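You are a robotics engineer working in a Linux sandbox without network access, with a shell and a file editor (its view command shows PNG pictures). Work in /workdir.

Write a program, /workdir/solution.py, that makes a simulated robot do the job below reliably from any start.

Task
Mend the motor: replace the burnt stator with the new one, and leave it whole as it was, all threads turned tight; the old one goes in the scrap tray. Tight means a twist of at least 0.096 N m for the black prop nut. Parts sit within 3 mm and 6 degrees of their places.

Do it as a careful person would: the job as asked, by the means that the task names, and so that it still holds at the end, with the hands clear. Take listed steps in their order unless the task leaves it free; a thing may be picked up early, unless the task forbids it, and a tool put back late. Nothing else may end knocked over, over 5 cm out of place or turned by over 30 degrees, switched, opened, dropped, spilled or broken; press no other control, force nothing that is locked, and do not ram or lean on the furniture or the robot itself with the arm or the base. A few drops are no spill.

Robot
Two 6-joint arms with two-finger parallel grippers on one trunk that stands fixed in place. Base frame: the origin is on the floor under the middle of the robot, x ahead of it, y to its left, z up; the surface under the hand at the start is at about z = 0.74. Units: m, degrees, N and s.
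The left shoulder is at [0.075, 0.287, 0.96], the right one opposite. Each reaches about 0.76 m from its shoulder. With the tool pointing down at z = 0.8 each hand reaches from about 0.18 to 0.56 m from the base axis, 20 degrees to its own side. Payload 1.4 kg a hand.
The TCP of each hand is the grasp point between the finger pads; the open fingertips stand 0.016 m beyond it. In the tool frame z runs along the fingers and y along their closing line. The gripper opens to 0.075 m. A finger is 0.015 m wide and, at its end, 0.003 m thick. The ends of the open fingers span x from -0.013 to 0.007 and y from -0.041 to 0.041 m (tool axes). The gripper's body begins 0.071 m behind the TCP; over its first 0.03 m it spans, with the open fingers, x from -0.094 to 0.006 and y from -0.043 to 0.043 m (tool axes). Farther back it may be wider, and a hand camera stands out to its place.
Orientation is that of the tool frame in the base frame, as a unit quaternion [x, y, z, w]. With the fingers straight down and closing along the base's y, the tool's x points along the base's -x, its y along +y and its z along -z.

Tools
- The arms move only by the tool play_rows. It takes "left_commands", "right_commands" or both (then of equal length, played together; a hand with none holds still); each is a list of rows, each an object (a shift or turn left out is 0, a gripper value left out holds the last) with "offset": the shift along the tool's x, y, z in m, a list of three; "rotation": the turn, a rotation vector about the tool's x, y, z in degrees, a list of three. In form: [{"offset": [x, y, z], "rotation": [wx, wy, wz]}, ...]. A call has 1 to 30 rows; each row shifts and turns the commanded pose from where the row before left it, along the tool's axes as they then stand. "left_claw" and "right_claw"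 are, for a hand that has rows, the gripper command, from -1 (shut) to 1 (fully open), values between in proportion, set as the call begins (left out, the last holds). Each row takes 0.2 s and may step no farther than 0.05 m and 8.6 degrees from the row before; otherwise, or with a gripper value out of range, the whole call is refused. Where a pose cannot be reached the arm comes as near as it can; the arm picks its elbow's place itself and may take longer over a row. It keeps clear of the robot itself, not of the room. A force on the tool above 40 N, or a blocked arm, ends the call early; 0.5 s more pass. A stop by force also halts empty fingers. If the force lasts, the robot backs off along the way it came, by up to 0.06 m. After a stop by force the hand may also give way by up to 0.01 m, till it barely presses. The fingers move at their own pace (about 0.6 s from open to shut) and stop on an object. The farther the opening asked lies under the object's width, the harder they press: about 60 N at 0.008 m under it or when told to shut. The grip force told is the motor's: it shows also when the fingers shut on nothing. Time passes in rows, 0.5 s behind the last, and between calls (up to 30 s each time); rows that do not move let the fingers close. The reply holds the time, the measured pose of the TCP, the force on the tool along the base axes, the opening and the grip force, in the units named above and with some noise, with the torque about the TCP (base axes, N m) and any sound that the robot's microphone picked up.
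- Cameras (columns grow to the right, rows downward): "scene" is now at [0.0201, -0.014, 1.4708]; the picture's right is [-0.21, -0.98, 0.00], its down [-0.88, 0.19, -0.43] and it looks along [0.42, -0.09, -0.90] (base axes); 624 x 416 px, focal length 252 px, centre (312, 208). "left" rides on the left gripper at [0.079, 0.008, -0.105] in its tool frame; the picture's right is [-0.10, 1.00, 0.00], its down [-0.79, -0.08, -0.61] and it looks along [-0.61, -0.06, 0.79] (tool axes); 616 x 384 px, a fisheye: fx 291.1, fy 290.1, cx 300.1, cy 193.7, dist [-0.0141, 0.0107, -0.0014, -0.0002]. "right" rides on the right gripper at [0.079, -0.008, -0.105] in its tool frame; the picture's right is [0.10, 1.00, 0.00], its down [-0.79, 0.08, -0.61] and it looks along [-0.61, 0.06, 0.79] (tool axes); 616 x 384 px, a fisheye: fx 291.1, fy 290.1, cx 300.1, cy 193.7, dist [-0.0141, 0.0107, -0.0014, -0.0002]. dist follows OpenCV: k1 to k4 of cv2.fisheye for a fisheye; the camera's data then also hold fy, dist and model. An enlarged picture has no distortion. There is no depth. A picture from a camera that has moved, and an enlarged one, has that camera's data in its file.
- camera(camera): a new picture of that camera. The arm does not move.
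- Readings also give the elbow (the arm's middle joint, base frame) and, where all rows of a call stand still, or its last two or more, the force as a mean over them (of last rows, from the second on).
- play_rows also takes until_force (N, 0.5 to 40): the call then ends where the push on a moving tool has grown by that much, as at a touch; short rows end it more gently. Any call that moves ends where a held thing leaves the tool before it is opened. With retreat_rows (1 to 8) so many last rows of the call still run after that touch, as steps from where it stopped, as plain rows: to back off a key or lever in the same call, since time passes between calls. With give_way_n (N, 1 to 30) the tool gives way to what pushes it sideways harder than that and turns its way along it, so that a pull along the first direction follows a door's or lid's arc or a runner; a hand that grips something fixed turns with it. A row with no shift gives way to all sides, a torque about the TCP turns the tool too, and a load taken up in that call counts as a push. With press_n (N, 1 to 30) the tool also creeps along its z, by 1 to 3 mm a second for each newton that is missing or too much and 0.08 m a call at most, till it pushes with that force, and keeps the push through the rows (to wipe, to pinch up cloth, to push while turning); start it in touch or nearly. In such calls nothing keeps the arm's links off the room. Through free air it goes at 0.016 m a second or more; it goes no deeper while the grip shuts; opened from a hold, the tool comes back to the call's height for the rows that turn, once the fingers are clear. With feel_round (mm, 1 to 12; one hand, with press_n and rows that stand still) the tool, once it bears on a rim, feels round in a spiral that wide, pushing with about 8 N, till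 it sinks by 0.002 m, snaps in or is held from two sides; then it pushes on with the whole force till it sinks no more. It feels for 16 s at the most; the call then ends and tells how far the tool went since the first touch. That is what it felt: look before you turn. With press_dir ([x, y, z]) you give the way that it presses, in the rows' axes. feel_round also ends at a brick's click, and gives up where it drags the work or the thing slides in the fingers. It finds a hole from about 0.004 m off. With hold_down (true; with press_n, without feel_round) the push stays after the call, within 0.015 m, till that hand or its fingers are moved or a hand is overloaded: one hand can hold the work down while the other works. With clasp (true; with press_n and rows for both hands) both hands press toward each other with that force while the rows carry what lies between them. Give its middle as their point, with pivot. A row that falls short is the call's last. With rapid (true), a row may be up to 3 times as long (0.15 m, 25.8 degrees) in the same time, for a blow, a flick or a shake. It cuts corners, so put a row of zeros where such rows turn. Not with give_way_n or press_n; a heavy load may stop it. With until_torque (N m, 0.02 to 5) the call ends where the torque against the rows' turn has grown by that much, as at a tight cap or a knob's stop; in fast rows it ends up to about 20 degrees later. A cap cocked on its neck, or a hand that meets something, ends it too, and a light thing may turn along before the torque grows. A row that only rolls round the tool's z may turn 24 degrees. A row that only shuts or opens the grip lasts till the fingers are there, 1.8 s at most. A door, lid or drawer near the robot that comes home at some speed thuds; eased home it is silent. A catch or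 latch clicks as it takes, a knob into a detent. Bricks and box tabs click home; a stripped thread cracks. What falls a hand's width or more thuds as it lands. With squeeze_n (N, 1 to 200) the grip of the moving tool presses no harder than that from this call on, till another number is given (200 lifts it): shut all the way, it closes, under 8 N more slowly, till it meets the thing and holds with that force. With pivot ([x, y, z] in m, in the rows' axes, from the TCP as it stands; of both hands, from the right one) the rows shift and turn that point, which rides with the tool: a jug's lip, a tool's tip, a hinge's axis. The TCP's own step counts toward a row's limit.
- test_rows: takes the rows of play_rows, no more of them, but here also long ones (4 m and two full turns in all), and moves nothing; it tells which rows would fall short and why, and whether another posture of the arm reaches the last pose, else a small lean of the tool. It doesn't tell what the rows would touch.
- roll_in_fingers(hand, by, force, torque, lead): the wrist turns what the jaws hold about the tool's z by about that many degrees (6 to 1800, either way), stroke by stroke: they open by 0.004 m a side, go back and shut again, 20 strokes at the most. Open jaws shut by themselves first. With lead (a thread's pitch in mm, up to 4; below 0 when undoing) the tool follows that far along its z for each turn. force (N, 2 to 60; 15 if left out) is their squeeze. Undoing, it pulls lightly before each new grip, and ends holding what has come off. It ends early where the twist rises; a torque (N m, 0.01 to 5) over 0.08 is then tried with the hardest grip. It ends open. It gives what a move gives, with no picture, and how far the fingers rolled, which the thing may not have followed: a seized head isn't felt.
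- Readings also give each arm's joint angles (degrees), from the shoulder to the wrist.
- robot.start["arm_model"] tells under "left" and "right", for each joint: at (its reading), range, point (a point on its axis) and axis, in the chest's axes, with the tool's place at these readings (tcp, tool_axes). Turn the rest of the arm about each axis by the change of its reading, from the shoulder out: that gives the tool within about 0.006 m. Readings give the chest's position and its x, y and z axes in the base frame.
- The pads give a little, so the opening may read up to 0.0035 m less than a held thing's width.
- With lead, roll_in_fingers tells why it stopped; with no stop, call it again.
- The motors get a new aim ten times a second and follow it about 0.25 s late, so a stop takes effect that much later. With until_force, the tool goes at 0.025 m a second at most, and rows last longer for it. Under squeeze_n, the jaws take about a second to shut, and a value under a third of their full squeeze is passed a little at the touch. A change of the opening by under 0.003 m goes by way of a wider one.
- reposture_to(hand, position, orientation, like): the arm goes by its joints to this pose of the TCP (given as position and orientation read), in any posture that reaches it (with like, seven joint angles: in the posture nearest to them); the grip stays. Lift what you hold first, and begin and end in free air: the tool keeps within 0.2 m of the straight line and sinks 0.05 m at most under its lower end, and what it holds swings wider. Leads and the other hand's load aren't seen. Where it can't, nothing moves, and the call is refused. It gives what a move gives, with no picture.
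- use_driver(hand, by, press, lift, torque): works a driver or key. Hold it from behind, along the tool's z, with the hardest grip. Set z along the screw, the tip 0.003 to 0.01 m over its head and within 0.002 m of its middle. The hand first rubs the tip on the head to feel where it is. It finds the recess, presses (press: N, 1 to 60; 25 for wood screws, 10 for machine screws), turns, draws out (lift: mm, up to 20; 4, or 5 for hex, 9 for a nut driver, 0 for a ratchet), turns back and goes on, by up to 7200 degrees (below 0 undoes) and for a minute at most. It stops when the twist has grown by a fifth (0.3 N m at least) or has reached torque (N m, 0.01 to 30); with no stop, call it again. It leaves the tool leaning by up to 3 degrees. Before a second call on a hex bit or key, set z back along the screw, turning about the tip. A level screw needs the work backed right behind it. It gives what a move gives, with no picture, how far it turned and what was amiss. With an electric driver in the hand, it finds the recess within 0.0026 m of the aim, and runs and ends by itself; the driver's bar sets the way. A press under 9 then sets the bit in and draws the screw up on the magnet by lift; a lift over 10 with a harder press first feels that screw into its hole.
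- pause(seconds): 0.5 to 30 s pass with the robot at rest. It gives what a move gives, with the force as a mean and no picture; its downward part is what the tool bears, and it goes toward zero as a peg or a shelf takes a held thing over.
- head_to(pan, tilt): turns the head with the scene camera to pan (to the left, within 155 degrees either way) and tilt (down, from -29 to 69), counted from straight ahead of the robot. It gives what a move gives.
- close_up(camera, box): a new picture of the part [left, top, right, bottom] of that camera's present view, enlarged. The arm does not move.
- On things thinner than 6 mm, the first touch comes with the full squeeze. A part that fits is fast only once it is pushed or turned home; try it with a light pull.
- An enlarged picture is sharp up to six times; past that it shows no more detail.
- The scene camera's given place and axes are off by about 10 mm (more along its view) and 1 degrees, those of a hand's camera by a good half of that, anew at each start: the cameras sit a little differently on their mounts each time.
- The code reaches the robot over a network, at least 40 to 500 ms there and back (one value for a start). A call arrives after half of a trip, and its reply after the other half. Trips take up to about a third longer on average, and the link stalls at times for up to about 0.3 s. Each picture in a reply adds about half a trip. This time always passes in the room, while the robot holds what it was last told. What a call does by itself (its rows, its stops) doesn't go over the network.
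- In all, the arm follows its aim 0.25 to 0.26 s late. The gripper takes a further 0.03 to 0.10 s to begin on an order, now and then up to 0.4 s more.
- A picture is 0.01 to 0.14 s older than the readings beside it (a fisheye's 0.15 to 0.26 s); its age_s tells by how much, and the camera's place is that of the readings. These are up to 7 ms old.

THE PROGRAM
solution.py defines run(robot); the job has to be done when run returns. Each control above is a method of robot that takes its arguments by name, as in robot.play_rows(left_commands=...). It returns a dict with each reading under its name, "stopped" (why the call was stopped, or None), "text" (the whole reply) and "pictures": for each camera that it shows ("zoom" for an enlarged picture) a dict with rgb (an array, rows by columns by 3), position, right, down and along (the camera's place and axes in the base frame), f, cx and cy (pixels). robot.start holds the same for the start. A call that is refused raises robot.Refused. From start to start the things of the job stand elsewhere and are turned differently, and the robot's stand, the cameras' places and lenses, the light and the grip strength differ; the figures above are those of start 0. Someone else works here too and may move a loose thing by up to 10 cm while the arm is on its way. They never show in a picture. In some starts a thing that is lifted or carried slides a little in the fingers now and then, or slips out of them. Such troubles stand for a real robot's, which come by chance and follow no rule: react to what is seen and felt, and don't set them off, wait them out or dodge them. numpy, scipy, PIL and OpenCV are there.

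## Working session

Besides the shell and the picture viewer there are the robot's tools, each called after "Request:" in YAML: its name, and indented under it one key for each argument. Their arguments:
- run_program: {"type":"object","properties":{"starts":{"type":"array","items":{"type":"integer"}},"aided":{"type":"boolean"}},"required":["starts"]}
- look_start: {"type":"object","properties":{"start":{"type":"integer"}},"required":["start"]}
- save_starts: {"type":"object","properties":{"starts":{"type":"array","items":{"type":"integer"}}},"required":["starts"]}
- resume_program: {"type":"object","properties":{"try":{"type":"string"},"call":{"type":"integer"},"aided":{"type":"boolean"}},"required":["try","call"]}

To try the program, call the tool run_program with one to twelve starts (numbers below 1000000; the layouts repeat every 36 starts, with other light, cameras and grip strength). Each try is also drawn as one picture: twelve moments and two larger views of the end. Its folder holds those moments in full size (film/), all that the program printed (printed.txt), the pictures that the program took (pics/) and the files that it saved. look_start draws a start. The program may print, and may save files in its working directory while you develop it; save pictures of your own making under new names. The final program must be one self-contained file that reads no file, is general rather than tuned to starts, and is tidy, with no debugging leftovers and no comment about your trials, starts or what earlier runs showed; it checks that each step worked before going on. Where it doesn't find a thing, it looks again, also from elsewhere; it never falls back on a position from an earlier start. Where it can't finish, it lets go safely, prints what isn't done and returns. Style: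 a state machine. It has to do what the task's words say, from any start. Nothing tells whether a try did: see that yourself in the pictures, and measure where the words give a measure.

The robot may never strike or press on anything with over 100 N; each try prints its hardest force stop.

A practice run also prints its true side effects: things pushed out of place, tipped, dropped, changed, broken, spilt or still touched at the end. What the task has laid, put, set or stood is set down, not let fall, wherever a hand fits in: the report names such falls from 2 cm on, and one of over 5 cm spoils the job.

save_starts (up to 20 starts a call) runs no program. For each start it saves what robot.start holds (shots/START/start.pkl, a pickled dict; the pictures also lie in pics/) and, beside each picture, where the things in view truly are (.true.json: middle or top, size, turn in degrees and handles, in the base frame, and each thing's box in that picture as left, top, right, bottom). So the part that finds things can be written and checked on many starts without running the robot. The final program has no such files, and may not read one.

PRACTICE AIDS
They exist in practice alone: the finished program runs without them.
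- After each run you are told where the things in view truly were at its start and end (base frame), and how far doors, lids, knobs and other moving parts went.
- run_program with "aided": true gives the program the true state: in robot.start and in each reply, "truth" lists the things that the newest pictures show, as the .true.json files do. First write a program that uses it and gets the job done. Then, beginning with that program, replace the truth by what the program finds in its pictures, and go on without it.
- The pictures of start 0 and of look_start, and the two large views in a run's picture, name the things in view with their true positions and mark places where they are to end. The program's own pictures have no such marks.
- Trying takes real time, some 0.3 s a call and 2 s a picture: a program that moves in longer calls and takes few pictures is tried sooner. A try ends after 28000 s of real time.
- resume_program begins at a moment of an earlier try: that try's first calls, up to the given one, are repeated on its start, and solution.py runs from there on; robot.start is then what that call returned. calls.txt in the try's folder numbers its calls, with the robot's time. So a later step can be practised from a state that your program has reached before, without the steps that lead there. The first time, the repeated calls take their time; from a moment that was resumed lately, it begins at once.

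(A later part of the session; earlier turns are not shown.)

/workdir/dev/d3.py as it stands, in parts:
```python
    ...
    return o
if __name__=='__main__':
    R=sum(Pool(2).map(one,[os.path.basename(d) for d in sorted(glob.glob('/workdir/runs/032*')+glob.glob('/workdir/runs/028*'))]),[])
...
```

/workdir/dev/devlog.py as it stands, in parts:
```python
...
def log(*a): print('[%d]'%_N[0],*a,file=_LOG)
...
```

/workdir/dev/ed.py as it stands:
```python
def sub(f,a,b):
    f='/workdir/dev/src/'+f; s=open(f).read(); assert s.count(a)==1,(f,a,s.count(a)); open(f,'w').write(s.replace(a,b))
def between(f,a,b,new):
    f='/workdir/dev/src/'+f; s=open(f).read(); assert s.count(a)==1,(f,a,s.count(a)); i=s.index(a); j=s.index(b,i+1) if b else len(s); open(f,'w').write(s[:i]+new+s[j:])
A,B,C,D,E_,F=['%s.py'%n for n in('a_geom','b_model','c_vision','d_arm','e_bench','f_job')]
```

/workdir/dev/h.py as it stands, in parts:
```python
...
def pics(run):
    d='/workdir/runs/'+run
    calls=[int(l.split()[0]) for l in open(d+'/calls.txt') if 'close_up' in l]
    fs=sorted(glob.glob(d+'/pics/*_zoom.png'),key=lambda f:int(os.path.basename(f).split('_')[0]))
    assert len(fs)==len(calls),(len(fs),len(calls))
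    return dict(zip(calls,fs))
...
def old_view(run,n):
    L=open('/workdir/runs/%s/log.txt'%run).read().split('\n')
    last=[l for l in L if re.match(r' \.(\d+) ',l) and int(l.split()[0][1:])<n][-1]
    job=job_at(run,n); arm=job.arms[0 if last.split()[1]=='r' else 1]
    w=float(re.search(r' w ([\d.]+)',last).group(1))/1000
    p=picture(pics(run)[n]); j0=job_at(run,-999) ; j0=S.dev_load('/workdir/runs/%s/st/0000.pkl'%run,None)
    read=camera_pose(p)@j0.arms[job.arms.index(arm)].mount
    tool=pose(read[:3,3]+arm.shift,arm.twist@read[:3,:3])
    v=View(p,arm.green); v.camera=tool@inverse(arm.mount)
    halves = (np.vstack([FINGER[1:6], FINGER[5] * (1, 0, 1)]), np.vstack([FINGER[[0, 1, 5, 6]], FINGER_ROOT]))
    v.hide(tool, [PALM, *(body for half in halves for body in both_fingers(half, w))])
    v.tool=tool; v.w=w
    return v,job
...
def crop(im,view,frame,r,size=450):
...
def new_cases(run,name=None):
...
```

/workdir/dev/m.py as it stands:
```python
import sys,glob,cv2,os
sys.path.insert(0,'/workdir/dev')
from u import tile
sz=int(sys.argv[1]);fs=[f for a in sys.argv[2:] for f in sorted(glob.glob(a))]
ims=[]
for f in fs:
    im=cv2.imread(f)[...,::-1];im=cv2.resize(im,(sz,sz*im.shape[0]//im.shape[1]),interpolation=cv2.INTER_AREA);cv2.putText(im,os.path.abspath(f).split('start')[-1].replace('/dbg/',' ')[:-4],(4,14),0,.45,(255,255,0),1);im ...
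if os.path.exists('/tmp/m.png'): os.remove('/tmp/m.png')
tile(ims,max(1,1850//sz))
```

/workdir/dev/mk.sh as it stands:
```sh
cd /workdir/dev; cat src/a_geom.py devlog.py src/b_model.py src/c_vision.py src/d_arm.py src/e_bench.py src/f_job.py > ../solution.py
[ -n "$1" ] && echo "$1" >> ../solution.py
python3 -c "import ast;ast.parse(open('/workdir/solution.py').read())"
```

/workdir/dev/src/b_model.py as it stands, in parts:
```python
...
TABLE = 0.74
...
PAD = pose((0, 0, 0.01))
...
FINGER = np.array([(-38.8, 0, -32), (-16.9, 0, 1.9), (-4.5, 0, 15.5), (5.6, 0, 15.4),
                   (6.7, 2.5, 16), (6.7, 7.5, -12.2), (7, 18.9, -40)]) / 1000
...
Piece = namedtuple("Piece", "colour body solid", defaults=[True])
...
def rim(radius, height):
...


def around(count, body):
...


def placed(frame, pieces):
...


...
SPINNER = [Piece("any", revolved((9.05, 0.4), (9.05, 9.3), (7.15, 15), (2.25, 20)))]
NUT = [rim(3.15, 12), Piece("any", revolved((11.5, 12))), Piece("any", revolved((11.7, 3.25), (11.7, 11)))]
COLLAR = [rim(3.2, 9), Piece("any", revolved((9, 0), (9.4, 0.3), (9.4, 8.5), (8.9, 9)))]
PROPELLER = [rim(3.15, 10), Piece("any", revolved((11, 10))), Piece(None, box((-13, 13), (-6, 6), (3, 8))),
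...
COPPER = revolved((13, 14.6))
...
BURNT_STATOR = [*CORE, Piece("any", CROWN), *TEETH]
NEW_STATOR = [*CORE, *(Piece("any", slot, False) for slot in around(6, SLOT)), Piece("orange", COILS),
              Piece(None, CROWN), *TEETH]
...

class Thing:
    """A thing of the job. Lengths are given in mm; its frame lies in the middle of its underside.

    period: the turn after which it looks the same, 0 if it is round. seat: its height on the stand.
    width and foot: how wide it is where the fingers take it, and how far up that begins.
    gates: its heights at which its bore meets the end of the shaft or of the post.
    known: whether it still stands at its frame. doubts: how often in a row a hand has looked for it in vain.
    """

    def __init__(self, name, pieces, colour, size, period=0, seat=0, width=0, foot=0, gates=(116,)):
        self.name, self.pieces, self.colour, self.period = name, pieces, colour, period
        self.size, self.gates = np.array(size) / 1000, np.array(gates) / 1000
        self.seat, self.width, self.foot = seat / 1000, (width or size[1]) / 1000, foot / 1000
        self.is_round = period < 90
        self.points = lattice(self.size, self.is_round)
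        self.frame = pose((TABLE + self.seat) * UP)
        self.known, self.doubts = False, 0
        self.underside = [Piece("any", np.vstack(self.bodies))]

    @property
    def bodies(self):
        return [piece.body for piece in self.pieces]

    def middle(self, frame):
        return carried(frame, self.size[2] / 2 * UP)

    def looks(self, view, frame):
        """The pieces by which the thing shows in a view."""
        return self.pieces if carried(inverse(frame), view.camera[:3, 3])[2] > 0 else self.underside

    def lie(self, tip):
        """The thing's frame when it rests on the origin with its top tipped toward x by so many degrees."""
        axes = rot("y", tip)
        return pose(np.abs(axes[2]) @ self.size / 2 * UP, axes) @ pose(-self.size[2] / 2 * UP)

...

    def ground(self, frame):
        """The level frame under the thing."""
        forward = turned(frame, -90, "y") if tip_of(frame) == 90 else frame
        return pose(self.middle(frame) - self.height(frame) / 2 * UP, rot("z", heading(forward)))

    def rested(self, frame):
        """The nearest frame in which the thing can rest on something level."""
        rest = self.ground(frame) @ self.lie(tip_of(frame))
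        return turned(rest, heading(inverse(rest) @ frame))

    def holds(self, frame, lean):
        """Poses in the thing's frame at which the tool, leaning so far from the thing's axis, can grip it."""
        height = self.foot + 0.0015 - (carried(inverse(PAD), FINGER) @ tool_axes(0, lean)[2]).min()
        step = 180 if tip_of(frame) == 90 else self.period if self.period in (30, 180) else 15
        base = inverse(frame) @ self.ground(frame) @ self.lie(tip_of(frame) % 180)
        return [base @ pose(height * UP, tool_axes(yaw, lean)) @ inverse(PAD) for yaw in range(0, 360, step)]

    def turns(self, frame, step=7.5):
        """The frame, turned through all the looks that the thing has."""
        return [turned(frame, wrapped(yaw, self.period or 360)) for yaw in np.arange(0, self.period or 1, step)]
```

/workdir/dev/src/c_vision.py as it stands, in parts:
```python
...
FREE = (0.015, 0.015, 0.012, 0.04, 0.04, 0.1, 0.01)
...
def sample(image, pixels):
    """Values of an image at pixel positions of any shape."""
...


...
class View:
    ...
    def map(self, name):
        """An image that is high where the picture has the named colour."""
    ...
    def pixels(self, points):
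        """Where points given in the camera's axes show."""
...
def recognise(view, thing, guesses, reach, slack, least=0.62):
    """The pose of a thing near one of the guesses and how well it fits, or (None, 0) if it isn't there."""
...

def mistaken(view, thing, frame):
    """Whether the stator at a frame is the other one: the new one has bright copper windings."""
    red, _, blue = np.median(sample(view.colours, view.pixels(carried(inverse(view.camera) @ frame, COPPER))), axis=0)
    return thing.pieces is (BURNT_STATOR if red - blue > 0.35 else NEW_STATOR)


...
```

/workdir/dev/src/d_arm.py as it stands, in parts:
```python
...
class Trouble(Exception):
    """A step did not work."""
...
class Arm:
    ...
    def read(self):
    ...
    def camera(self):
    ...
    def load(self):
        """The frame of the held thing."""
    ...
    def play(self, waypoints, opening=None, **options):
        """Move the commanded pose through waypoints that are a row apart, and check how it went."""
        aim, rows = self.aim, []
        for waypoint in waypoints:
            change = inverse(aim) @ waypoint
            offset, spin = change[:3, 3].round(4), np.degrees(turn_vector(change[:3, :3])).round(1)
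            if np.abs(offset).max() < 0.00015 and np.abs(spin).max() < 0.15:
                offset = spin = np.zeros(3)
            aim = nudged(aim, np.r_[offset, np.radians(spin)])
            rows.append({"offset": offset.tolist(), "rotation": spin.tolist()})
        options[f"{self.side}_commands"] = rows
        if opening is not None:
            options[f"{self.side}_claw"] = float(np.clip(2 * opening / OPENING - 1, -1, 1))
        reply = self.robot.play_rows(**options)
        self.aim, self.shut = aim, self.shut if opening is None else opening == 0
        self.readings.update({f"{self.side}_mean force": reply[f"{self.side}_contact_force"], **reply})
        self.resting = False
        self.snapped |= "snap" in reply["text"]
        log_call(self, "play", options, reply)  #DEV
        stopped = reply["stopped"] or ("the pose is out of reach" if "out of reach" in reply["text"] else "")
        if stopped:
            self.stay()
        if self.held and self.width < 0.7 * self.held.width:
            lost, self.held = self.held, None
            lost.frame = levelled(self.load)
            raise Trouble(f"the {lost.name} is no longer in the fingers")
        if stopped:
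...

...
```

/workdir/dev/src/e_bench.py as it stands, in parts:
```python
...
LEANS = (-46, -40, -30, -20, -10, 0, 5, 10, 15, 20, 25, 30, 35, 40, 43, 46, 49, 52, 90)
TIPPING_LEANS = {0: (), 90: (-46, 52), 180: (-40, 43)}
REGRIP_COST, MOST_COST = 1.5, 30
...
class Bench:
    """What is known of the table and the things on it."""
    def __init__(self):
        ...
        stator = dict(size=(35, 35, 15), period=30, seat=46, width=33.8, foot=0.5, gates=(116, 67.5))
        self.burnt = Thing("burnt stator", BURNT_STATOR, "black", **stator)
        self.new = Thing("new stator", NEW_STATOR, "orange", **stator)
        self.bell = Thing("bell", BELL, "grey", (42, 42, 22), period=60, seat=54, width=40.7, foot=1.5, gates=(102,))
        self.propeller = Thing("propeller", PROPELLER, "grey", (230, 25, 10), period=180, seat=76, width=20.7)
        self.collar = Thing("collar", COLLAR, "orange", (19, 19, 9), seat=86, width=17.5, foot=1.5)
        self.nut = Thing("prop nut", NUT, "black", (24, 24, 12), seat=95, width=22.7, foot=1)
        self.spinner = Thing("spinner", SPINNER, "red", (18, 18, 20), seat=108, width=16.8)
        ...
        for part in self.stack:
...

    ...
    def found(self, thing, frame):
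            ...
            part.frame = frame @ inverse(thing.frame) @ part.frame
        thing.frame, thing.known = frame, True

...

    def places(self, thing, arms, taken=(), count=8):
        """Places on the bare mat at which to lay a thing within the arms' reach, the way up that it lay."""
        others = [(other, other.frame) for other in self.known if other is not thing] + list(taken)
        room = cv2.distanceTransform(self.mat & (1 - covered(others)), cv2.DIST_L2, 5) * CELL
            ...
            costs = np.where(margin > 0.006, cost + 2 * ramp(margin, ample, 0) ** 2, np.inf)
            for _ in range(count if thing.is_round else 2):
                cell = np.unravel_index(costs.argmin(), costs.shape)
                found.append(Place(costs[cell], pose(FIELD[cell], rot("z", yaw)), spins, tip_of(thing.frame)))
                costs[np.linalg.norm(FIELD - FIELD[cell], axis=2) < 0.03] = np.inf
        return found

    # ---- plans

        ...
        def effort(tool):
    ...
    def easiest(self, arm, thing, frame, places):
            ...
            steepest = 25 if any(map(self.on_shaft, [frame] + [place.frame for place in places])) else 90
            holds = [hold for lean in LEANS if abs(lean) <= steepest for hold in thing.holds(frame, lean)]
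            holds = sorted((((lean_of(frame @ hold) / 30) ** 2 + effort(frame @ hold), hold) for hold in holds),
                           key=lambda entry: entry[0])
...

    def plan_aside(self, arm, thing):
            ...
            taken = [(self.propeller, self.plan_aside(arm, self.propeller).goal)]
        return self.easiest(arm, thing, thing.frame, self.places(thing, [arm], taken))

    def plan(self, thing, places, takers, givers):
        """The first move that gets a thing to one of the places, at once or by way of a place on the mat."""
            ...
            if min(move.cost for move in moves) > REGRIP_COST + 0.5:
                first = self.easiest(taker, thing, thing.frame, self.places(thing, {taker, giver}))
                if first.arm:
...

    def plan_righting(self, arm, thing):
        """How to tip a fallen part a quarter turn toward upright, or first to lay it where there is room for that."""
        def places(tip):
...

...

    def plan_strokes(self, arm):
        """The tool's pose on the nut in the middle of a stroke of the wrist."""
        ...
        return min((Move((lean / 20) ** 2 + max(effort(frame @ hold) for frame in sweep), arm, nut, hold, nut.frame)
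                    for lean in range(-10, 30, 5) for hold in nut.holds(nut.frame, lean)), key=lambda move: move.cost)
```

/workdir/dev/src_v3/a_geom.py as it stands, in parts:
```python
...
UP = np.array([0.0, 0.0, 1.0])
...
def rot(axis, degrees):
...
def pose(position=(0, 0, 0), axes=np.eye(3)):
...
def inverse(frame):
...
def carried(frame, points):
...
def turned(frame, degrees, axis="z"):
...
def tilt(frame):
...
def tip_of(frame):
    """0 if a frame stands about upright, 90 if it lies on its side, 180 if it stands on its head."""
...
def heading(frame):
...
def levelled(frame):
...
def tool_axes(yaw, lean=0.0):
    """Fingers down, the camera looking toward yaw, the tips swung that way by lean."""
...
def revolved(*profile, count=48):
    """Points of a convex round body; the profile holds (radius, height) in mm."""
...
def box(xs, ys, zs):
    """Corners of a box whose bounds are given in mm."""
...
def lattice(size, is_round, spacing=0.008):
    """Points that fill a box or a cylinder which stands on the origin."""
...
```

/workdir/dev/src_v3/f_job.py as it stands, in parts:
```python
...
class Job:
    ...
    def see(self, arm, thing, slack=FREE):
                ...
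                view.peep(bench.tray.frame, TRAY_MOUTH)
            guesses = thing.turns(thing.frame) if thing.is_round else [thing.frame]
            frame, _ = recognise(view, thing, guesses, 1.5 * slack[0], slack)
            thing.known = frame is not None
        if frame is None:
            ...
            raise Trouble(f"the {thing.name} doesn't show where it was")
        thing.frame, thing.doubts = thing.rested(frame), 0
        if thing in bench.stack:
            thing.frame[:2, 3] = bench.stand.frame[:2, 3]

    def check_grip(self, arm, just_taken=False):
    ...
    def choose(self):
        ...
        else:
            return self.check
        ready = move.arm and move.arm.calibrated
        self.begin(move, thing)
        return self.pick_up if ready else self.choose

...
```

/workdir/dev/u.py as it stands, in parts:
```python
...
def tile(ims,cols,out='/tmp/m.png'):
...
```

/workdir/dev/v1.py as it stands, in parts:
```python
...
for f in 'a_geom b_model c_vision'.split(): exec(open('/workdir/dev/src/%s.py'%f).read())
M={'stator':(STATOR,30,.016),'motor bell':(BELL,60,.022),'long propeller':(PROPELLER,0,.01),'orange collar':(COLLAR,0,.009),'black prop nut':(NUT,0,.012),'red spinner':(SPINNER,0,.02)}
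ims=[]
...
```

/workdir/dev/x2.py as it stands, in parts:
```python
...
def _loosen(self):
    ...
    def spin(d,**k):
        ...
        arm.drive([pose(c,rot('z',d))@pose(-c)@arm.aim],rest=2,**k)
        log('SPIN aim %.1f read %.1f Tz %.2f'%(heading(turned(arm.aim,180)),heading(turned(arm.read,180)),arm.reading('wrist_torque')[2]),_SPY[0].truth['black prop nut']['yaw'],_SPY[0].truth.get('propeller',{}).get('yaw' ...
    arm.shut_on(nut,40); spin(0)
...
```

```bash
cd /workdir/dev; python3 - <<'E'
from ed import *
between(B,'HAND = ','# A convex','''HAND = np.vstack([box((-96, 8), (-65, 65), (-55, -75, -100)), box((-92, 6), (-30, 30), range(-220, -100, 30)),
                  *np.linspace(box((-70, 7), (-65, 65), (-55,)), box((-20, 20), (-34, 34), (16,)), 5),
                  box((36, 68, 102), (-15, 15), (-108, -134)), np.linspace((0.079, 0, -0.105), PAD[:3, 3], 10)])

''')
E
sh mk.sh; python3 - <<'E'
import json,glob
for k in range(36):
    T={}
    for f in glob.glob('/workdir/shots/%d/pics/*.true.json'%k):
        j=json.load(open(f))
        for t in (j if isinstance(j,list) else j['things']): T.setdefault(t['name'],t)
    print(k,*[(n[:5],T[n]['centre'][:2]) for n in('motor test stand','stator','scrap tray') if n in T],end=' | ')
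E
ls -d ../runs/*start{10,46,25,61}; grep -h -E "likely new|recognise new" ../runs/*start{10,46,25,61}/log.txt | grep -E "^\[[0-9]\]|^\[[12][0-9]\]" | cut -c1-110; ./py p2.py 10 25; grep -E "likely new|recognise new" /tmp/w/log.txt | cut -c1-110
```

```text
0 ('motor', [0.32, -0.088]) ('stato', [0.443, 0.009]) ('scrap', [0.518, 0.125]) | 1 ('motor', [0.439, -0.025]) ('stato', [0.532, 0.074]) ('scrap', [0.589, 0.196]) | 2 ('motor', [0.346, -0.154]) ('stato', [0.533, 0.093]) ('scrap', [0.474, -0.011]) | 3 ('motor', [0.447, -0.038]) ('stato', [0.255, -0.132]) ('scrap', [0.554, 0.09]) | 4 ('motor', [0.492, -0.136]) ('stato', [0.376, -0.014]) ('scrap', [0.554, 0.09]) | 5 ('motor', [0.342, -0.168]) ('stato', [0.401, -0.006]) ('scrap', [0.47, -0.09]) | 6 ('motor', [0.475, -0.211]) ('stato', [0.519, 0.037]) | 7 ('motor', [0.435, -0.15]) ('stato', [0.303, -0.102]) ('scrap', [0.347, -0.013]) | 8 ('motor', [0.428, -0.083]) ('stato', [0.51, 0.033]) ('scrap', [0.624, 0.09]) | 9 ('motor', [0.446, -0.219]) ('stato', [0.295, -0.185]) ('scrap', [0.4, -0.064]) | 10 ('motor', [0.386, -0.17]) ('stato', [0.187, -0.264]) ('scrap', [0.483, 0.019]) | 11 ('motor', [0.473, -0.195]) ('stato', [0.304, -0.213]) ('scrap', [0.406, -0.061]) | 12 ('motor', [0.428, 0.034]) ('stato', [0.665, 0.037]) | 13 ('motor', [0.399, -0.198]) ('stato', [0.345, 0.002]) ('scrap', [0.479, -0.022]) | 14 ('motor', [0.381, -0.114]) ('stato', [0.535, -0.154]) ('scrap', [0.518, 0.055]) | 15 ('motor', [0.399, -0.233]) ('stato', [0.445, -0.023]) | 16 ('motor', [0.41, -0.144]) ('stato', [0.282, -0.113]) ('scrap', [0.483, 0.019]) | 17 ('motor', [0.537, -0.213]) ('stato', [0.408, -0.154]) ('scrap', [0.608, -0.055]) | 18 ('motor', [0.411, -0.035]) ('stato', [0.246, -0.109]) ('scrap', [0.518, 0.125]) | 19 ('motor', [0.434, -0.021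]) ('stato', [0.556, -0.07]) ('scrap', [0.554, 0.09]) | 20 ('motor', [0.44, -0.105]) ('stato', [0.277, -0.204]) ('scrap', [0.518, 0.055]) | 21 ('motor', [0.419, -0.088]) ('stato', [0.325, -0.215]) ('scrap', [0.554, 0.019]) | 22 ('motor', [0.482, -0.08]) ('stato', [0.388, 0.042]) | 23 ('motor', [0.349, -0.085]) ('stato', [0.467, -0.148]) ('scrap', [0.483, 0.019]) | 24 ('motor', [0.4, -0.145]) ('stato', [0.235, -0.132]) ('scrap', [0.483, 0.019]) | 25 ('motor', [0.407, 0.06]) ('stato', [0.369, 0.311]) ('scrap', [0.225, 0.181]) | 26 ('motor', [0.394, -0.062]) ('stato', [0.272, -0.119]) ('scrap', [0.518, 0.055]) | 27 ('motor', [0.433, -0.272]) ('stato', [0.272, -0.223]) ('scrap', [0.518, -0.105]) | 28 ('motor', [0.45, -0.143]) ('stato', [0.544, -0.016]) ('scrap', [0.589, 0.125]) | 29 ('motor', [0.377, 0.022]) ('stato', [0.22, -0.09]) ('scrap', [0.518, 0.125]) | 30 ('motor', [0.393, -0.142]) ('stato', [0.224, -0.145]) ('scrap', [0.483, 0.019]) | 31 ('motor', [0.384, -0.109]) ('stato', [0.256, -0.047]) ('scrap', [0.518, 0.125]) | 32 ('motor', [0.487, -0.088]) ('stato', [0.408, -0.204]) ('scrap', [0.554, 0.09]) | 33 ('motor', [0.445, -0.113]) ('stato', [0.7, -0.057]) | 34 ('motor', [0.449, -0.199]) ('stato', [0.434, -0.032]) | 35 ('motor', [0.403, -0.187]) ('stato', [0.356, 0.016]) ('scrap', [0.483, 0.019]) | ../runs/006_start10
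../runs/006_start25
../runs/023_start10
../runs/027_start46
../runs/027_start61
[10] likely new stator [ 0.1925 -0.2725] 0 0.5
[10] recognise new stator q1.00 c0.32 [ 190.2 -273.9  729.6] d [ -2.3  -1.4 -10.4] yaw 7.3 tilt 0.2
[3] likely new stator [ 0.18   -0.2675] 0 0.22
[3] recognise new stator q0.39 c0.14 [ 174.1 -267.8  739.4] d [-5.9 -0.3 -0.6] yaw -15.0 tilt 0.3
[9] likely new stator [ 0.17   -0.2675] 0 0.55
[9] recognise new stator q0.92 c0.37 [ 171.3 -266.6  744.3] d [1.3 0.9 4.3] yaw -7.1 tilt 0.1
[9] likely new stator [0.375 0.305] 0 0.63
[9] recognise new stator q0.90 c0.40 [375.2 307.3 735.4] d [ 0.2  2.3 -4.6] yaw 5.9 tilt 0.7
10 8s neR5.3/-30 ['new stator']
25 8s nuL1.3/20 neL14.1/-30 neL6.6/-20 nuL1.3/20 ['new stator']
[0] recognise new stator q0.48 c0.00 [249.5 205.7 754.1] d [17.8 36.  10.1] yaw 46.2 tilt 0.3
[0] recognise new stator q0.48 c0.00 [407.6  58.  765. ] d [ 28.7 -23.7   9. ] yaw -65.4 tilt 0.1
[0] recognise new stator q0.45 c0.00 [413.7  71.3 750.4] d [-13.3 -24.4  -5.6] yaw -81.1 tilt 0.3
[0] recognise new stator q0.61 c0.00 [375.9  16.4 748.4] d [-25.3  11.5  -7.6] yaw -89.2 tilt 0.2
[0] recognise new stator q0.41 c0.00 [427.2  19.3 731.1] d [-37.2  -0.2 -12.9] yaw -60.2 tilt 0.4
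[0] recognise new stator q0.00 c0.00 [439.2  45.2 752.9] d [-10.   26.4  -3.1] yaw -88.8 tilt 0.0
[0] recognise new stator q0.38 c0.00 [ 310.9 -170.4  746.6] d [-23.2  27.8  -9.4] yaw 11.9 tilt 0.2
[0] recognise new stator q0.44 c0.00 [ 325.2 -130.4  752.6] d [-5.4 17.9 -3.4] yaw -3.3 tilt 0.2
[0] recognise new stator q0.00 c0.00 [ 413.7 -192.1  756. ] d [-0.2  0.4  0. ] yaw 4.1 tilt 0.0
[0] recognise new stator q0.00 c0.00 [ 391.2 -169.5  753.4] d [-19.1 -26.9  -2.6] yaw -3.4 tilt 0.0grep: ../runs/*start25/log.txt: No such file or directory
```

View /tmp/m.png

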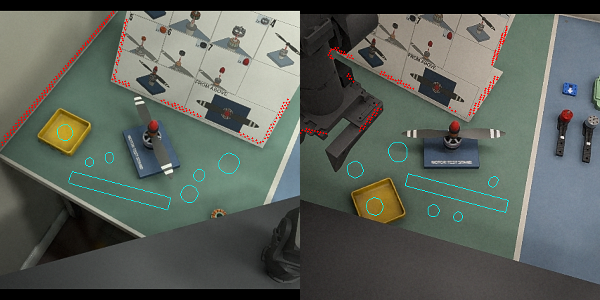

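```bash
cd /workdir/dev; ls ../runs/0{29,30}*/dbg/*lie_* | wc -l; python3 m.py 260 '../runs/029*/dbg/*lie_*' '../runs/030*/dbg/*lie_*' '../runs/028_start52/dbg/4[67]*nut*'
```

```text
31ls: cannot access '../runs/029*/dbg/*lie_*': No such file or directory
```

View /tmp/m.png

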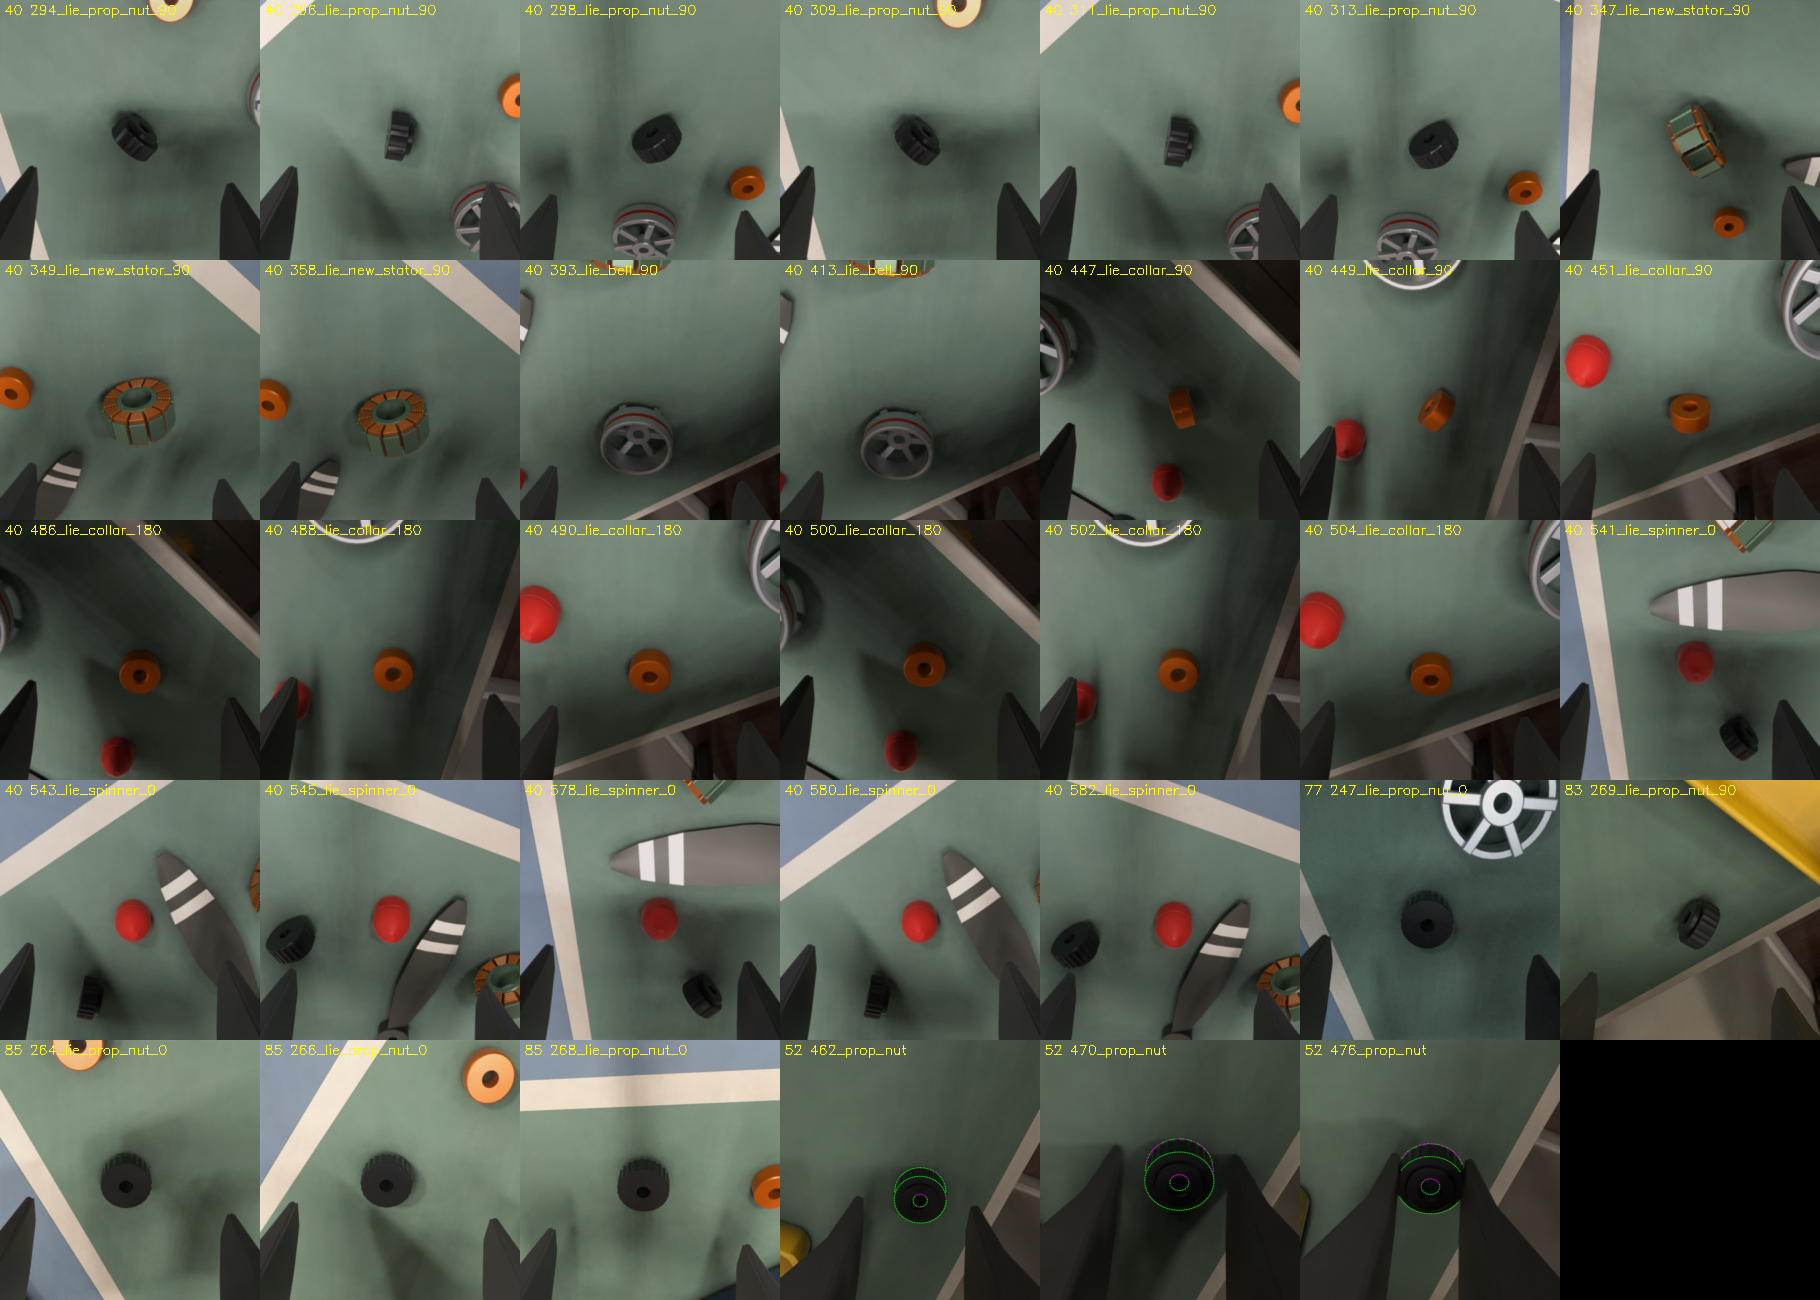

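```bash
cd /workdir/dev; cat > n1.py <<'E'
from h import *
T={t.name:t for t in Bench().things}
ims=[]
for run,ks in [('028_start52',(156,462,470)),('030_start77',(247,)),('030_start40',(294,296,298,347,393,447))]:
    seen=set()
    for n,nm,mk,guesses,reach,slack,frame in new_cases(run):
        if n not in ks or n in seen or (n==156 and 'nut' not in nm): continue
        seen.add(n); v=mk(); t=T[nm.replace('lie ','')]
        im=crop(v.rgb,v,t.middle(frame),t.size[0]*.9,360); ims.append((255*np.clip(im/np.percentile(im,97),0,1)**.6).astype('u1'))
tile(ims,5)
E
./py n1.py
```

```text
(no output)
```

View /tmp/m.png

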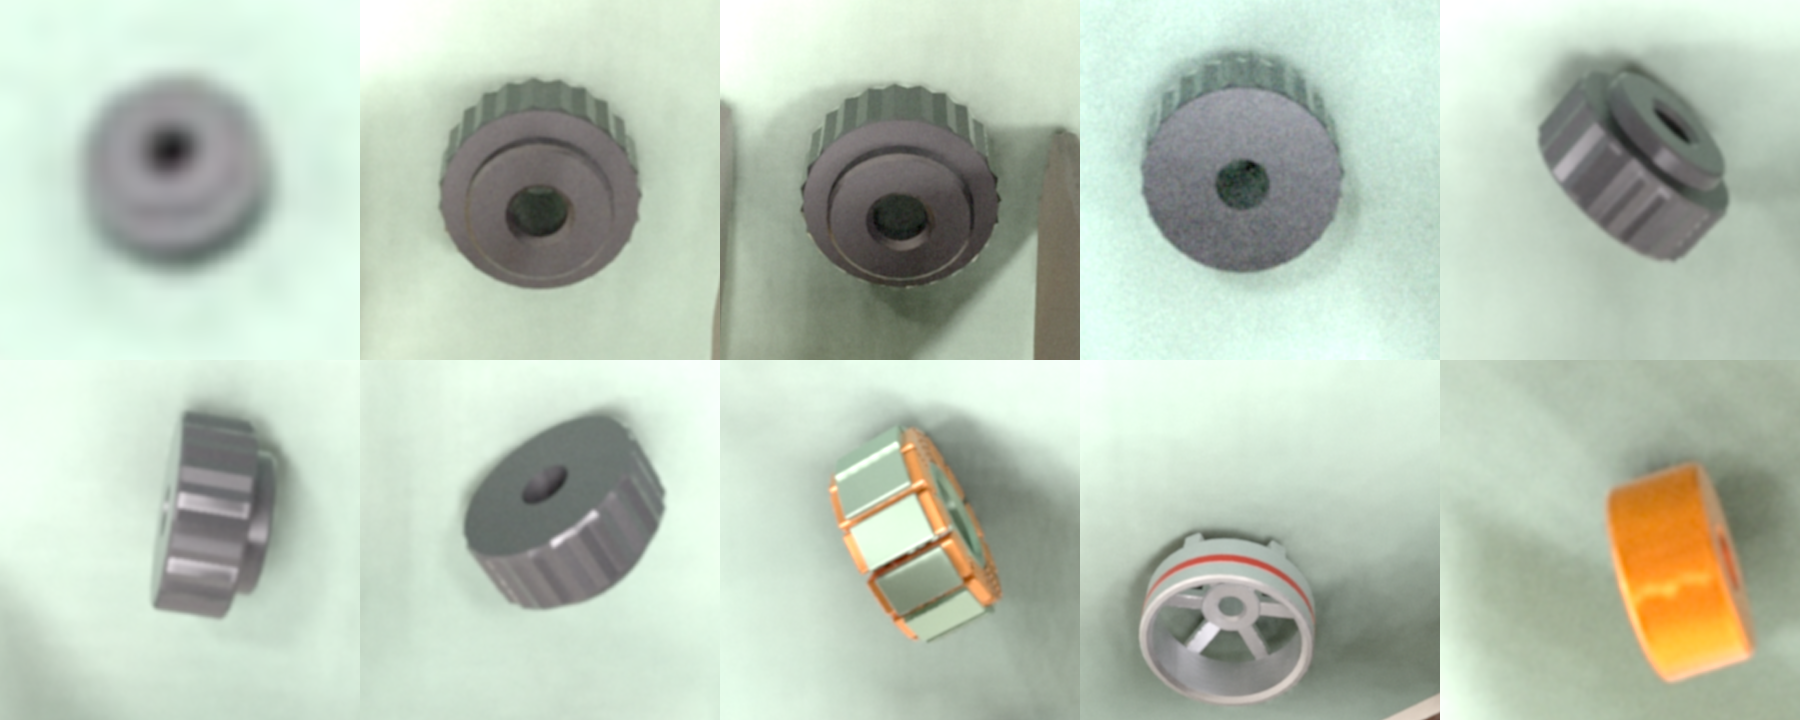

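```bash
cd /workdir/dev; python3 - <<'E'
from ed import *
sub(B,'''NUT = [rim(3.15, 12), Piece("any", revolved((11.5, 12))), Piece("any", revolved((11.7, 3.25), (11.7, 11)))]
''','''KNURL, BOSS = Piece("any", revolved((11.7, 3.25), (11.7, 11))), Piece("any", revolved((8.5, 0.3), (8.5, 3.25)))
NUT = [rim(3.15, 12), Piece("any", revolved((11.5, 12))), KNURL, BOSS]
NUT_UNDERSIDE = [rim(3.6, 0), Piece("any", revolved((8.2, 0))), BOSS, Piece("any", revolved((11.5, 3))), KNURL]
''')
between(B,'BELL = ','TOOTH = ','''SPOKES = [Piece("any", spoke) for spoke in around(6, box((6, 20.5), (-2, 2), (15.2, 17.7)))]
DRUM = Piece("any", revolved((21, 0.3), (21, 13.3)), False)
BANDS = [Piece(None, revolved((21, 8.3), (21, 13.3))), Piece("red", revolved((21, 5), (21, 8))),
         Piece(None, revolved((21, 0), (21, 4.7)))]
BELL = [rim(3.2, 22), rim(7, 22), Piece(None, revolved((7.3, 14), (7.3, 22))), *SPOKES, rim(18.1, 13.9), DRUM, *BANDS]
BELL_UNDERSIDE = [rim(18.1, 0), rim(20.6, 0), DRUM, *BANDS[::-1], *SPOKES]
''')
between(B,'class Thing:','    @property\n    def bodies','''class Thing:
    """A thing of the job. Lengths are given in mm; its frame lies in the middle of its underside.

    period: the turn after which it looks the same, 0 if it is round. seat: its height on the stand.
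    width and foot: how wide it is where the fingers take it, and how far up that begins.
    gates: its heights at which its bore meets the end of the shaft or of the post.
    underside: its pieces as seen from below, if it can stand on its head and looks different then.
    known: whether it still stands at its frame. doubts: how often in a row a hand has looked for it in vain.
    fallen: whether it has slipped from the fingers and no hand has seen it upright since.
    """

    def __init__(self, name, pieces, colour, size, period=0, seat=0, width=0, foot=0, gates=(116,), underside=None):
        self.name, self.pieces, self.underside, self.colour, self.period = name, pieces, underside, colour, period
        self.size, self.gates = np.array(size) / 1000, np.array(gates) / 1000
        self.seat, self.width, self.foot = seat / 1000, (width or size[1]) / 1000, foot / 1000
        self.is_round = period < 90
        self.points = lattice(self.size, self.is_round)
        self.frame = pose((TABLE + self.seat) * UP)
        self.known, self.doubts, self.fallen = False, 0, False

''')
between(B,'    def looks(','    def lie(','''    def looks(self, view, frame):
        """The pieces by which the thing shows in a view."""
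        if carried(inverse(frame), view.camera[:3, 3])[2] > self.size[2] / 2 or self.pieces is SPINNER:
            return self.pieces
        return self.underside or placed(self.lie(180), self.pieces)

''')
between(B,'    def ground(','    def turns(','''    def ground(self, frame):
        """The level frame under the thing."""
        forward = heading(turned(frame, -tip_of(frame), "y"))
        return pose(self.middle(frame) - self.height(frame) / 2 * UP, rot("z", forward))

    def rested(self, frame):
        """The nearest frame in which the thing can rest on something level."""
        return self.ground(frame) @ self.lie(tip_of(frame))

    def holds(self, tip, lean):
        """Poses in the thing's frame at which the tool, leaning so far from the thing's axis, can grip it."""
        height = self.foot + 0.0015 - (carried(inverse(PAD), FINGER) @ tool_axes(0, lean)[2]).min()
        step = 180 if tip == 90 else self.period if self.period in (30, 180) else 15
        base = self.lie(180 if tip == 180 else 0)
        return [base @ pose(height * UP, tool_axes(yaw, lean)) @ inverse(PAD) for yaw in range(0, 360, step)]

''')
open('/workdir/dev/src/'+B,'a').write('''
    def lies(self, view, spot):
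        """The frames in which the thing may rest on a spot, in groups that look alike in a view."""
        groups = [self.turns(spot) if self.is_round else [spot]]
        if self.fallen and self.is_round:
            facing = np.degrees(np.arctan2(*carried(inverse(spot), view.camera[:3, 3])[1::-1]))
            groups += [[frame for yaw in range(first, first + 90, 18)
                        for frame in self.turns(turned(spot, facing + yaw) @ self.lie(90), 15)]
                       for first in range(9, 360, 90)]
            groups += [self.turns(spot @ self.lie(180))] if self.underside else []
        return groups
''')
between(C,'def mistaken(',None,'''def recognise_lie(view, thing, spot, reach, least=0.62):
    """The pose of a thing that rests near a spot, whichever way up, or None if it isn't there."""
    found = [recognise(view, thing, guesses, reach, FREE, least) for guesses in thing.lies(view, spot)]
    return max(found, key=lambda result: result[1])[0]


def mistaken(view, thing, frame):
    """Whether the stator at a frame is the other one: the new one has bright copper windings."""
    face = frame if thing.looks(view, frame) is thing.pieces else frame @ thing.lie(180)
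    red, _, blue = np.median(sample(view.colours, view.pixels(carried(inverse(view.camera) @ face, COPPER))), axis=0)
    return thing.pieces is (BURNT_STATOR if red - blue > 0.35 else NEW_STATOR)


def find(view, thing, spots, reach, least):
    """The frame of a thing that rests near the first of the spots at which it shows, or None."""
    for spot in spots:
        frame = recognise_lie(view, thing, spot, reach, least)
        if frame is not None and not mistaken(view, thing, frame):
            foot = thing.ground(frame)[:3, 3]
            ray = foot - view.camera[:3, 3]
            return pose(ray * (spot[2, 3] - foot[2]) / ray[2]) @ thing.rested(frame)
    return None
''')
sub(D,"lost.frame = levelled(self.load)","lost.frame, lost.fallen = levelled(self.load), True")
sub(E_,'foot=1.5, gates=(102,))','foot=1.5, gates=(102,),\n                          underside=BELL_UNDERSIDE)')
sub(E_,'width=22.7, foot=1)','width=22.7, foot=1, underside=NUT_UNDERSIDE)')
sub(E_,"        thing.frame, thing.known = frame, True","        thing.frame, thing.known = thing.rested(frame), True")
sub(E_,'''    def places(self, thing, arms, taken=(), count=8):
        """Places on the bare mat at which to lay a thing within the arms' reach, the way up that it lay."""
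''','''    def places(self, thing, arms, tip, taken=()):
        """Places on the bare mat, within the arms' reach, at which to lay a thing that is tipped so far."""
''')
sub(E_,"for _ in range(count if thing.is_round else 2):","for _ in range(30 if tip else 8 if thing.is_round else 2):")
sub(E_,"spins, tip_of(thing.frame)))","spins, tip))")
sub(E_,'''        return found

''','''        return [way for place in found for way in self.ways_on(thing, arms, place)] if tip > 45 else found

    def ways_on(self, thing, arms, place):
        """Each turn of a place for a tipped part, with the cost of the grip that will tip it further."""
        efforts = [self.efforts(arm, thing, place.frame) for arm in arms]
        for spin in place.spins:
            frame = thing.rested(turned(place.frame, spin) @ thing.lie(place.tip))
            grip = min(effort(frame @ hold) for effort in efforts for lean in TIPPING_LEANS[tip_of(frame)]
                       for hold in thing.holds(tip_of(frame), lean))
            yield place._replace(cost=place.cost + min(grip, MOST_COST / 2), spins=[spin])

    def righting_places(self, thing, arm):
        """Places at which a fallen part lies a quarter turn nearer to upright."""
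        tip = tip_of(thing.frame)
        # A part sinks the last few degrees by itself, but the bell stays on its edge only if it is set square.
        return self.places(thing, [arm], tip - (90 if thing is self.bell and tip == 180 else 82))

''')
sub(E_,"TIPPING_LEANS = {0: (), 90","TIPPING_LEANS = {90")
sub(E_,"for hold in thing.holds(frame, lean)]\n            holds =","for hold in thing.holds(tip_of(frame), lean)]\n            holds =")
sub(E_,"self.places(thing, [arm], taken))","self.places(thing, [arm], tip_of(thing.frame), taken))")
sub(E_,"self.places(thing, {taker, giver}))","self.places(thing, {taker, giver}, tip_of(thing.frame)))")
between(E_,'    def plan_righting','    def plan_strokes','')
sub(E_,"nut.holds(nut.frame, lean)","nut.holds(0, lean)")
sub(F,'''            guesses = thing.turns(thing.frame) if thing.is_round else [thing.frame]
            frame, _ = recognise(view, thing, guesses, 1.5 * slack[0], slack)
''','''            if slack is FREE:
                frame = recognise_lie(view, thing, thing.ground(thing.frame), 0.0225)
            else:
                frame, _ = recognise(view, thing, thing.turns(thing.frame) if thing.is_round else [thing.frame], 0.006, slack)
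''')
sub(F,'''        thing.frame, thing.doubts = thing.rested(frame), 0
        if thing in bench.stack:
            thing.frame[:2, 3] = bench.stand.frame[:2, 3]
''','''        surprise = tilt(inverse(thing.frame) @ thing.rested(frame))
        thing.frame, thing.doubts, thing.fallen = thing.rested(frame), 0, tip_of(frame) > 0
        if thing in bench.stack:
            thing.frame[:2, 3] = bench.stand.frame[:2, 3]
        if surprise > 20:
            raise Trouble(f"the {thing.name} doesn't lie the way it seemed to")
''')
sub(F,'''            return self.check
        ready''','''            return self.check
        if tip_of(thing.frame):
            move = bench.plan(thing, bench.righting_places(thing, main), self.arms, self.arms)
        ready''')
E
sh mk.sh; cat > l1.py <<'E'
from h import *
from multiprocessing import Pool
cv2.setNumThreads(1)
S.show=lambda *a:None; S.dev_case=lambda *a:None
T={t.name:t for t in Bench().things}
TN={'prop nut':'black prop nut','bell':'motor bell','collar':'orange collar','spinner':'red spinner','new stator':'stator','burnt stator':'burnt stator'}
def one(run):
    o=[]; L=open('/workdir/runs/%s/log.txt'%run).read(); done=set()
    for n,nm,mk,guesses,reach,slack,frame in new_cases(run):
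        name=re.sub('^(lie|head) ','',nm)
        if name not in TN or (n,name) in done: continue
        if name==nm and not (slack==FREE and .02<reach<.025): continue
        done.add((n,name))
        tr=[(int(a),float(b)) for a,b in re.findall(r'\[(\d+)\] +TRUTH %s .* tilt (\S+)'%TN[name],L)]
        true=[b for a,b in tr if a<=n][-1]
        v=mk(); t=T[name]; t.fallen=True
        r=[recognise(v,t,g,.0225,FREE,0) for g in t.lies(v,t.ground(frame))]
        q=[x[1] for x in r]
        if max(q)<.5: continue
        o.append((run,n,name,'head' if v.camera[2,3]>1.3 else 'hand',true,q,[0,90,90,90,90,180][int(np.argmax(q))]))
    return o
if __name__=='__main__':
    R=sum(Pool(2).map(one,[os.path.basename(d) for a in sys.argv[1:] for d in sorted(glob.glob('/workdir/runs/'+a))]),[])
    for name in TN:
        U=[r[5] for r in R if r[2]==name and r[4]<10 and r[3]=='hand']
        if U: U=np.array(U); print(name,len(U),'upright mean',U.mean(0).round(2),'max',U.max(0).round(2),'least lead %.2f'%(U[:,0]-U[:,1:].max(1)).min())
    for r in R:
        if r[4]>10 or r[6]: print(r[0][-7:],*r[1:5],np.round(r[5],2),r[6],'' if abs(r[4]-r[6])<30 else 'WRONG')
E
time ./py l1.py '030*' 028_start52 '032_start2[0134]'
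```

```text
multiprocessing.pool.RemoteTraceback: 
"""
Traceback (most recent call last):
  File "/workdir/dev/l1.py", line 17, in one
    r=[recognise(v,t,g,.0225,FREE,0) for g in t.lies(v,t.ground(frame))]
                                                       ~~~~~~~~^^^^^^^
  File "/workdir/solution.py", line 314, in ground
    forward = heading(turned(frame, -tip_of(frame), "y"))
                                     ~~~~~~^^^^^^^
  File "/workdir/solution.py", line 72, in tip_of
    return 90 * round(tilt(frame) / 90)
                      ~~~~^^^^^^^
  File "/workdir/solution.py", line 67, in tilt
    return np.degrees(np.arccos(np.clip(frame[2, 2], -1, 1)))
                                        ~~~~~^^^^^^
TypeError: list indices must be integers or slices, not tuple
"""

The above exception was the direct cause of the following exception:

Traceback (most recent call last):
  File "/workdir/dev/l1.py", line 23, in <module>
    R=sum(Pool(2).map(one,[os.path.basename(d) for a in sys.argv[1:] for d in sorted(glob.glob('/workdir/runs/'+a))]),[])
          ~~~~~~~~~~~^^^^^^^^^^^^^^^^^^^^^^^^^^^^^^^^^^^^^^^^^^^^^^^^^^^^^^^^^^^^^^^^^^^^^^^^^^^^^^^^^^^^^^^^^^^^^^^^
TypeError: list indices must be integers or slices, not tuple

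real	1m14.166s
user	2m20.726s
sys	0m0.537s
```

```bash
cd /workdir/dev; sed -i 's/t.ground(frame))\]/t.ground(guesses[0]))]/' l1.py; time ./py l1.py '030*' 028_start52 '032_start2[0134]'
```

```text
prop nut 18 upright mean [0.92 0.4  0.36 0.34 0.4  0.54] max [0.99 0.57 0.52 0.53 0.53 0.73] least lead 0.19
bell 15 upright mean [0.9  0.3  0.36 0.3  0.32 0.75] max [0.92 0.38 0.46 0.41 0.42 0.86] least lead 0.04
collar 15 upright mean [0.98 0.47 0.5  0.49 0.49] max [1.   0.62 0.66 0.67 0.65] least lead 0.30
spinner 22 upright mean [1.   0.48 0.54 0.53 0.48] max [1.   0.57 0.7  0.73 0.55] least lead 0.27
new stator 14 upright mean [0.91 0.52 0.51 0.51 0.51] max [0.95 0.66 0.64 0.63 0.65] least lead 0.25
burnt stator 5 upright mean [0.94 0.47 0.47 0.46 0.47] max [0.95 0.55 0.58 0.59 0.57] least lead 0.36
start40 292 prop nut hand 90.0 [0.38 0.75 0.19 0.46 0.3  0.32] 90 
start40 294 prop nut hand 90.0 [0.33 0.35 0.66 0.33 0.6  0.39] 90 
start40 296 prop nut hand 90.0 [0.26 0.88 0.56 0.63 0.46 0.34] 90 
start40 298 prop nut hand 90.0 [0.47 0.88 0.31 0.47 0.34 0.27] 90 
start40 300 prop nut head 90.0 [0.86 0.75 0.97 0.79 0.85 0.85] 90 
start40 302 prop nut hand 90.0 [0.4  0.36 0.   0.63 0.   0.35] 90 
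start40 309 prop nut hand 90.0 [0.34 0.42 0.71 0.32 0.58 0.34] 90 
start40 311 prop nut hand 90.0 [0.25 0.89 0.52 0.65 0.42 0.29] 90 
start40 313 prop nut hand 90.0 [0.43 0.88 0.32 0.43 0.35 0.28] 90 
start40 315 prop nut head 90.0 [0.86 0.72 0.97 0.69 0.84 0.88] 90 
start40 345 new stator hand 90.0 [0.23 0.58 0.   0.62 0.22] 90 
start40 347 new stator hand 90.0 [0.24 0.31 0.67 0.27 0.67] 90 
start40 349 new stator hand 90.0 [0.32 0.81 0.4  0.83 0.39] 90 
start40 353 new stator hand 90.0 [0.22 0.66 0.19 0.67 0.22] 90 
start40 358 new stator hand 90.0 [0.33 0.82 0.4  0.82 0.39] 90 
start40 395 bell head 180.0 [0.61 0.55 0.67 0.42 0.   0.38] 90 WRONG
start40 415 bell head 180.0 [0.56 0.6  0.69 0.45 0.   0.38] 90 WRONG
start40 444 collar hand 90.0 [0.36 0.74 0.49 0.67 0.47] 90 
start40 447 collar hand 90.0 [0.39 0.54 0.76 0.53 0.75] 90 
start40 449 collar hand 90.0 [0.33 0.88 0.41 0.87 0.42] 90 
start40 451 collar hand 90.0 [0.59 0.78 0.65 0.8  0.65] 90 
start40 453 collar head 90.0 [0.73 0.83 0.9  0.81 0.9 ] 90 
start40 455 collar hand 90.0 [0.47 0.7  0.79 0.7  0.8 ] 90 
start40 483 collar hand 180.0 [1.   0.3  0.46 0.   0.46] 0 WRONG
start40 486 collar hand 180.0 [0.96 0.44 0.45 0.44 0.44] 0 WRONG
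start40 488 collar hand 180.0 [0.96 0.38 0.36 0.42 0.46] 0 WRONG
start40 490 collar hand 180.0 [0.81 0.62 0.63 0.63 0.64] 0 WRONG
start40 492 collar head 180.0 [1.   0.85 0.96 0.88 0.94] 0 WRONG
start40 494 collar hand 180.0 [0.99 0.5  0.36 0.5  0.38] 0 WRONG
start40 500 collar hand 180.0 [0.98 0.68 0.48 0.69 0.47] 0 WRONG
start40 502 collar hand 180.0 [0.96 0.35 0.44 0.32 0.49] 0 WRONG
start40 504 collar hand 180.0 [0.8  0.6  0.69 0.62 0.67] 0 WRONG
start40 506 collar head 180.0 [1.   0.88 0.96 0.88 0.98] 0 WRONG
start40 547 spinner head 0.0 [0.   0.67 0.62 0.62 0.58] 90 WRONG
start40 584 spinner head 0.0 [0.   0.75 0.67 0.67 0.58] 90 WRONG
start83 267 prop nut hand 90.0 [0.33 0.89 0.09 0.63 0.13 0.35] 90 
start83 269 prop nut hand 90.0 [0.39 0.59 0.45 0.64 0.47 0.42] 90 
start83 271 prop nut head 90.0 [0.82 0.78 0.89 0.85 0.69 0.8 ] 90 
start85 303 new stator hand 90.0 [0.24 0.62 0.32 0.59 0.31] 90 
start52 462 prop nut hand 180.0 [0.9  0.47 0.35 0.33 0.36 0.87] 0 WRONG
real	1m59.301s
user	3m54.158s
sys	0m0.668s
```

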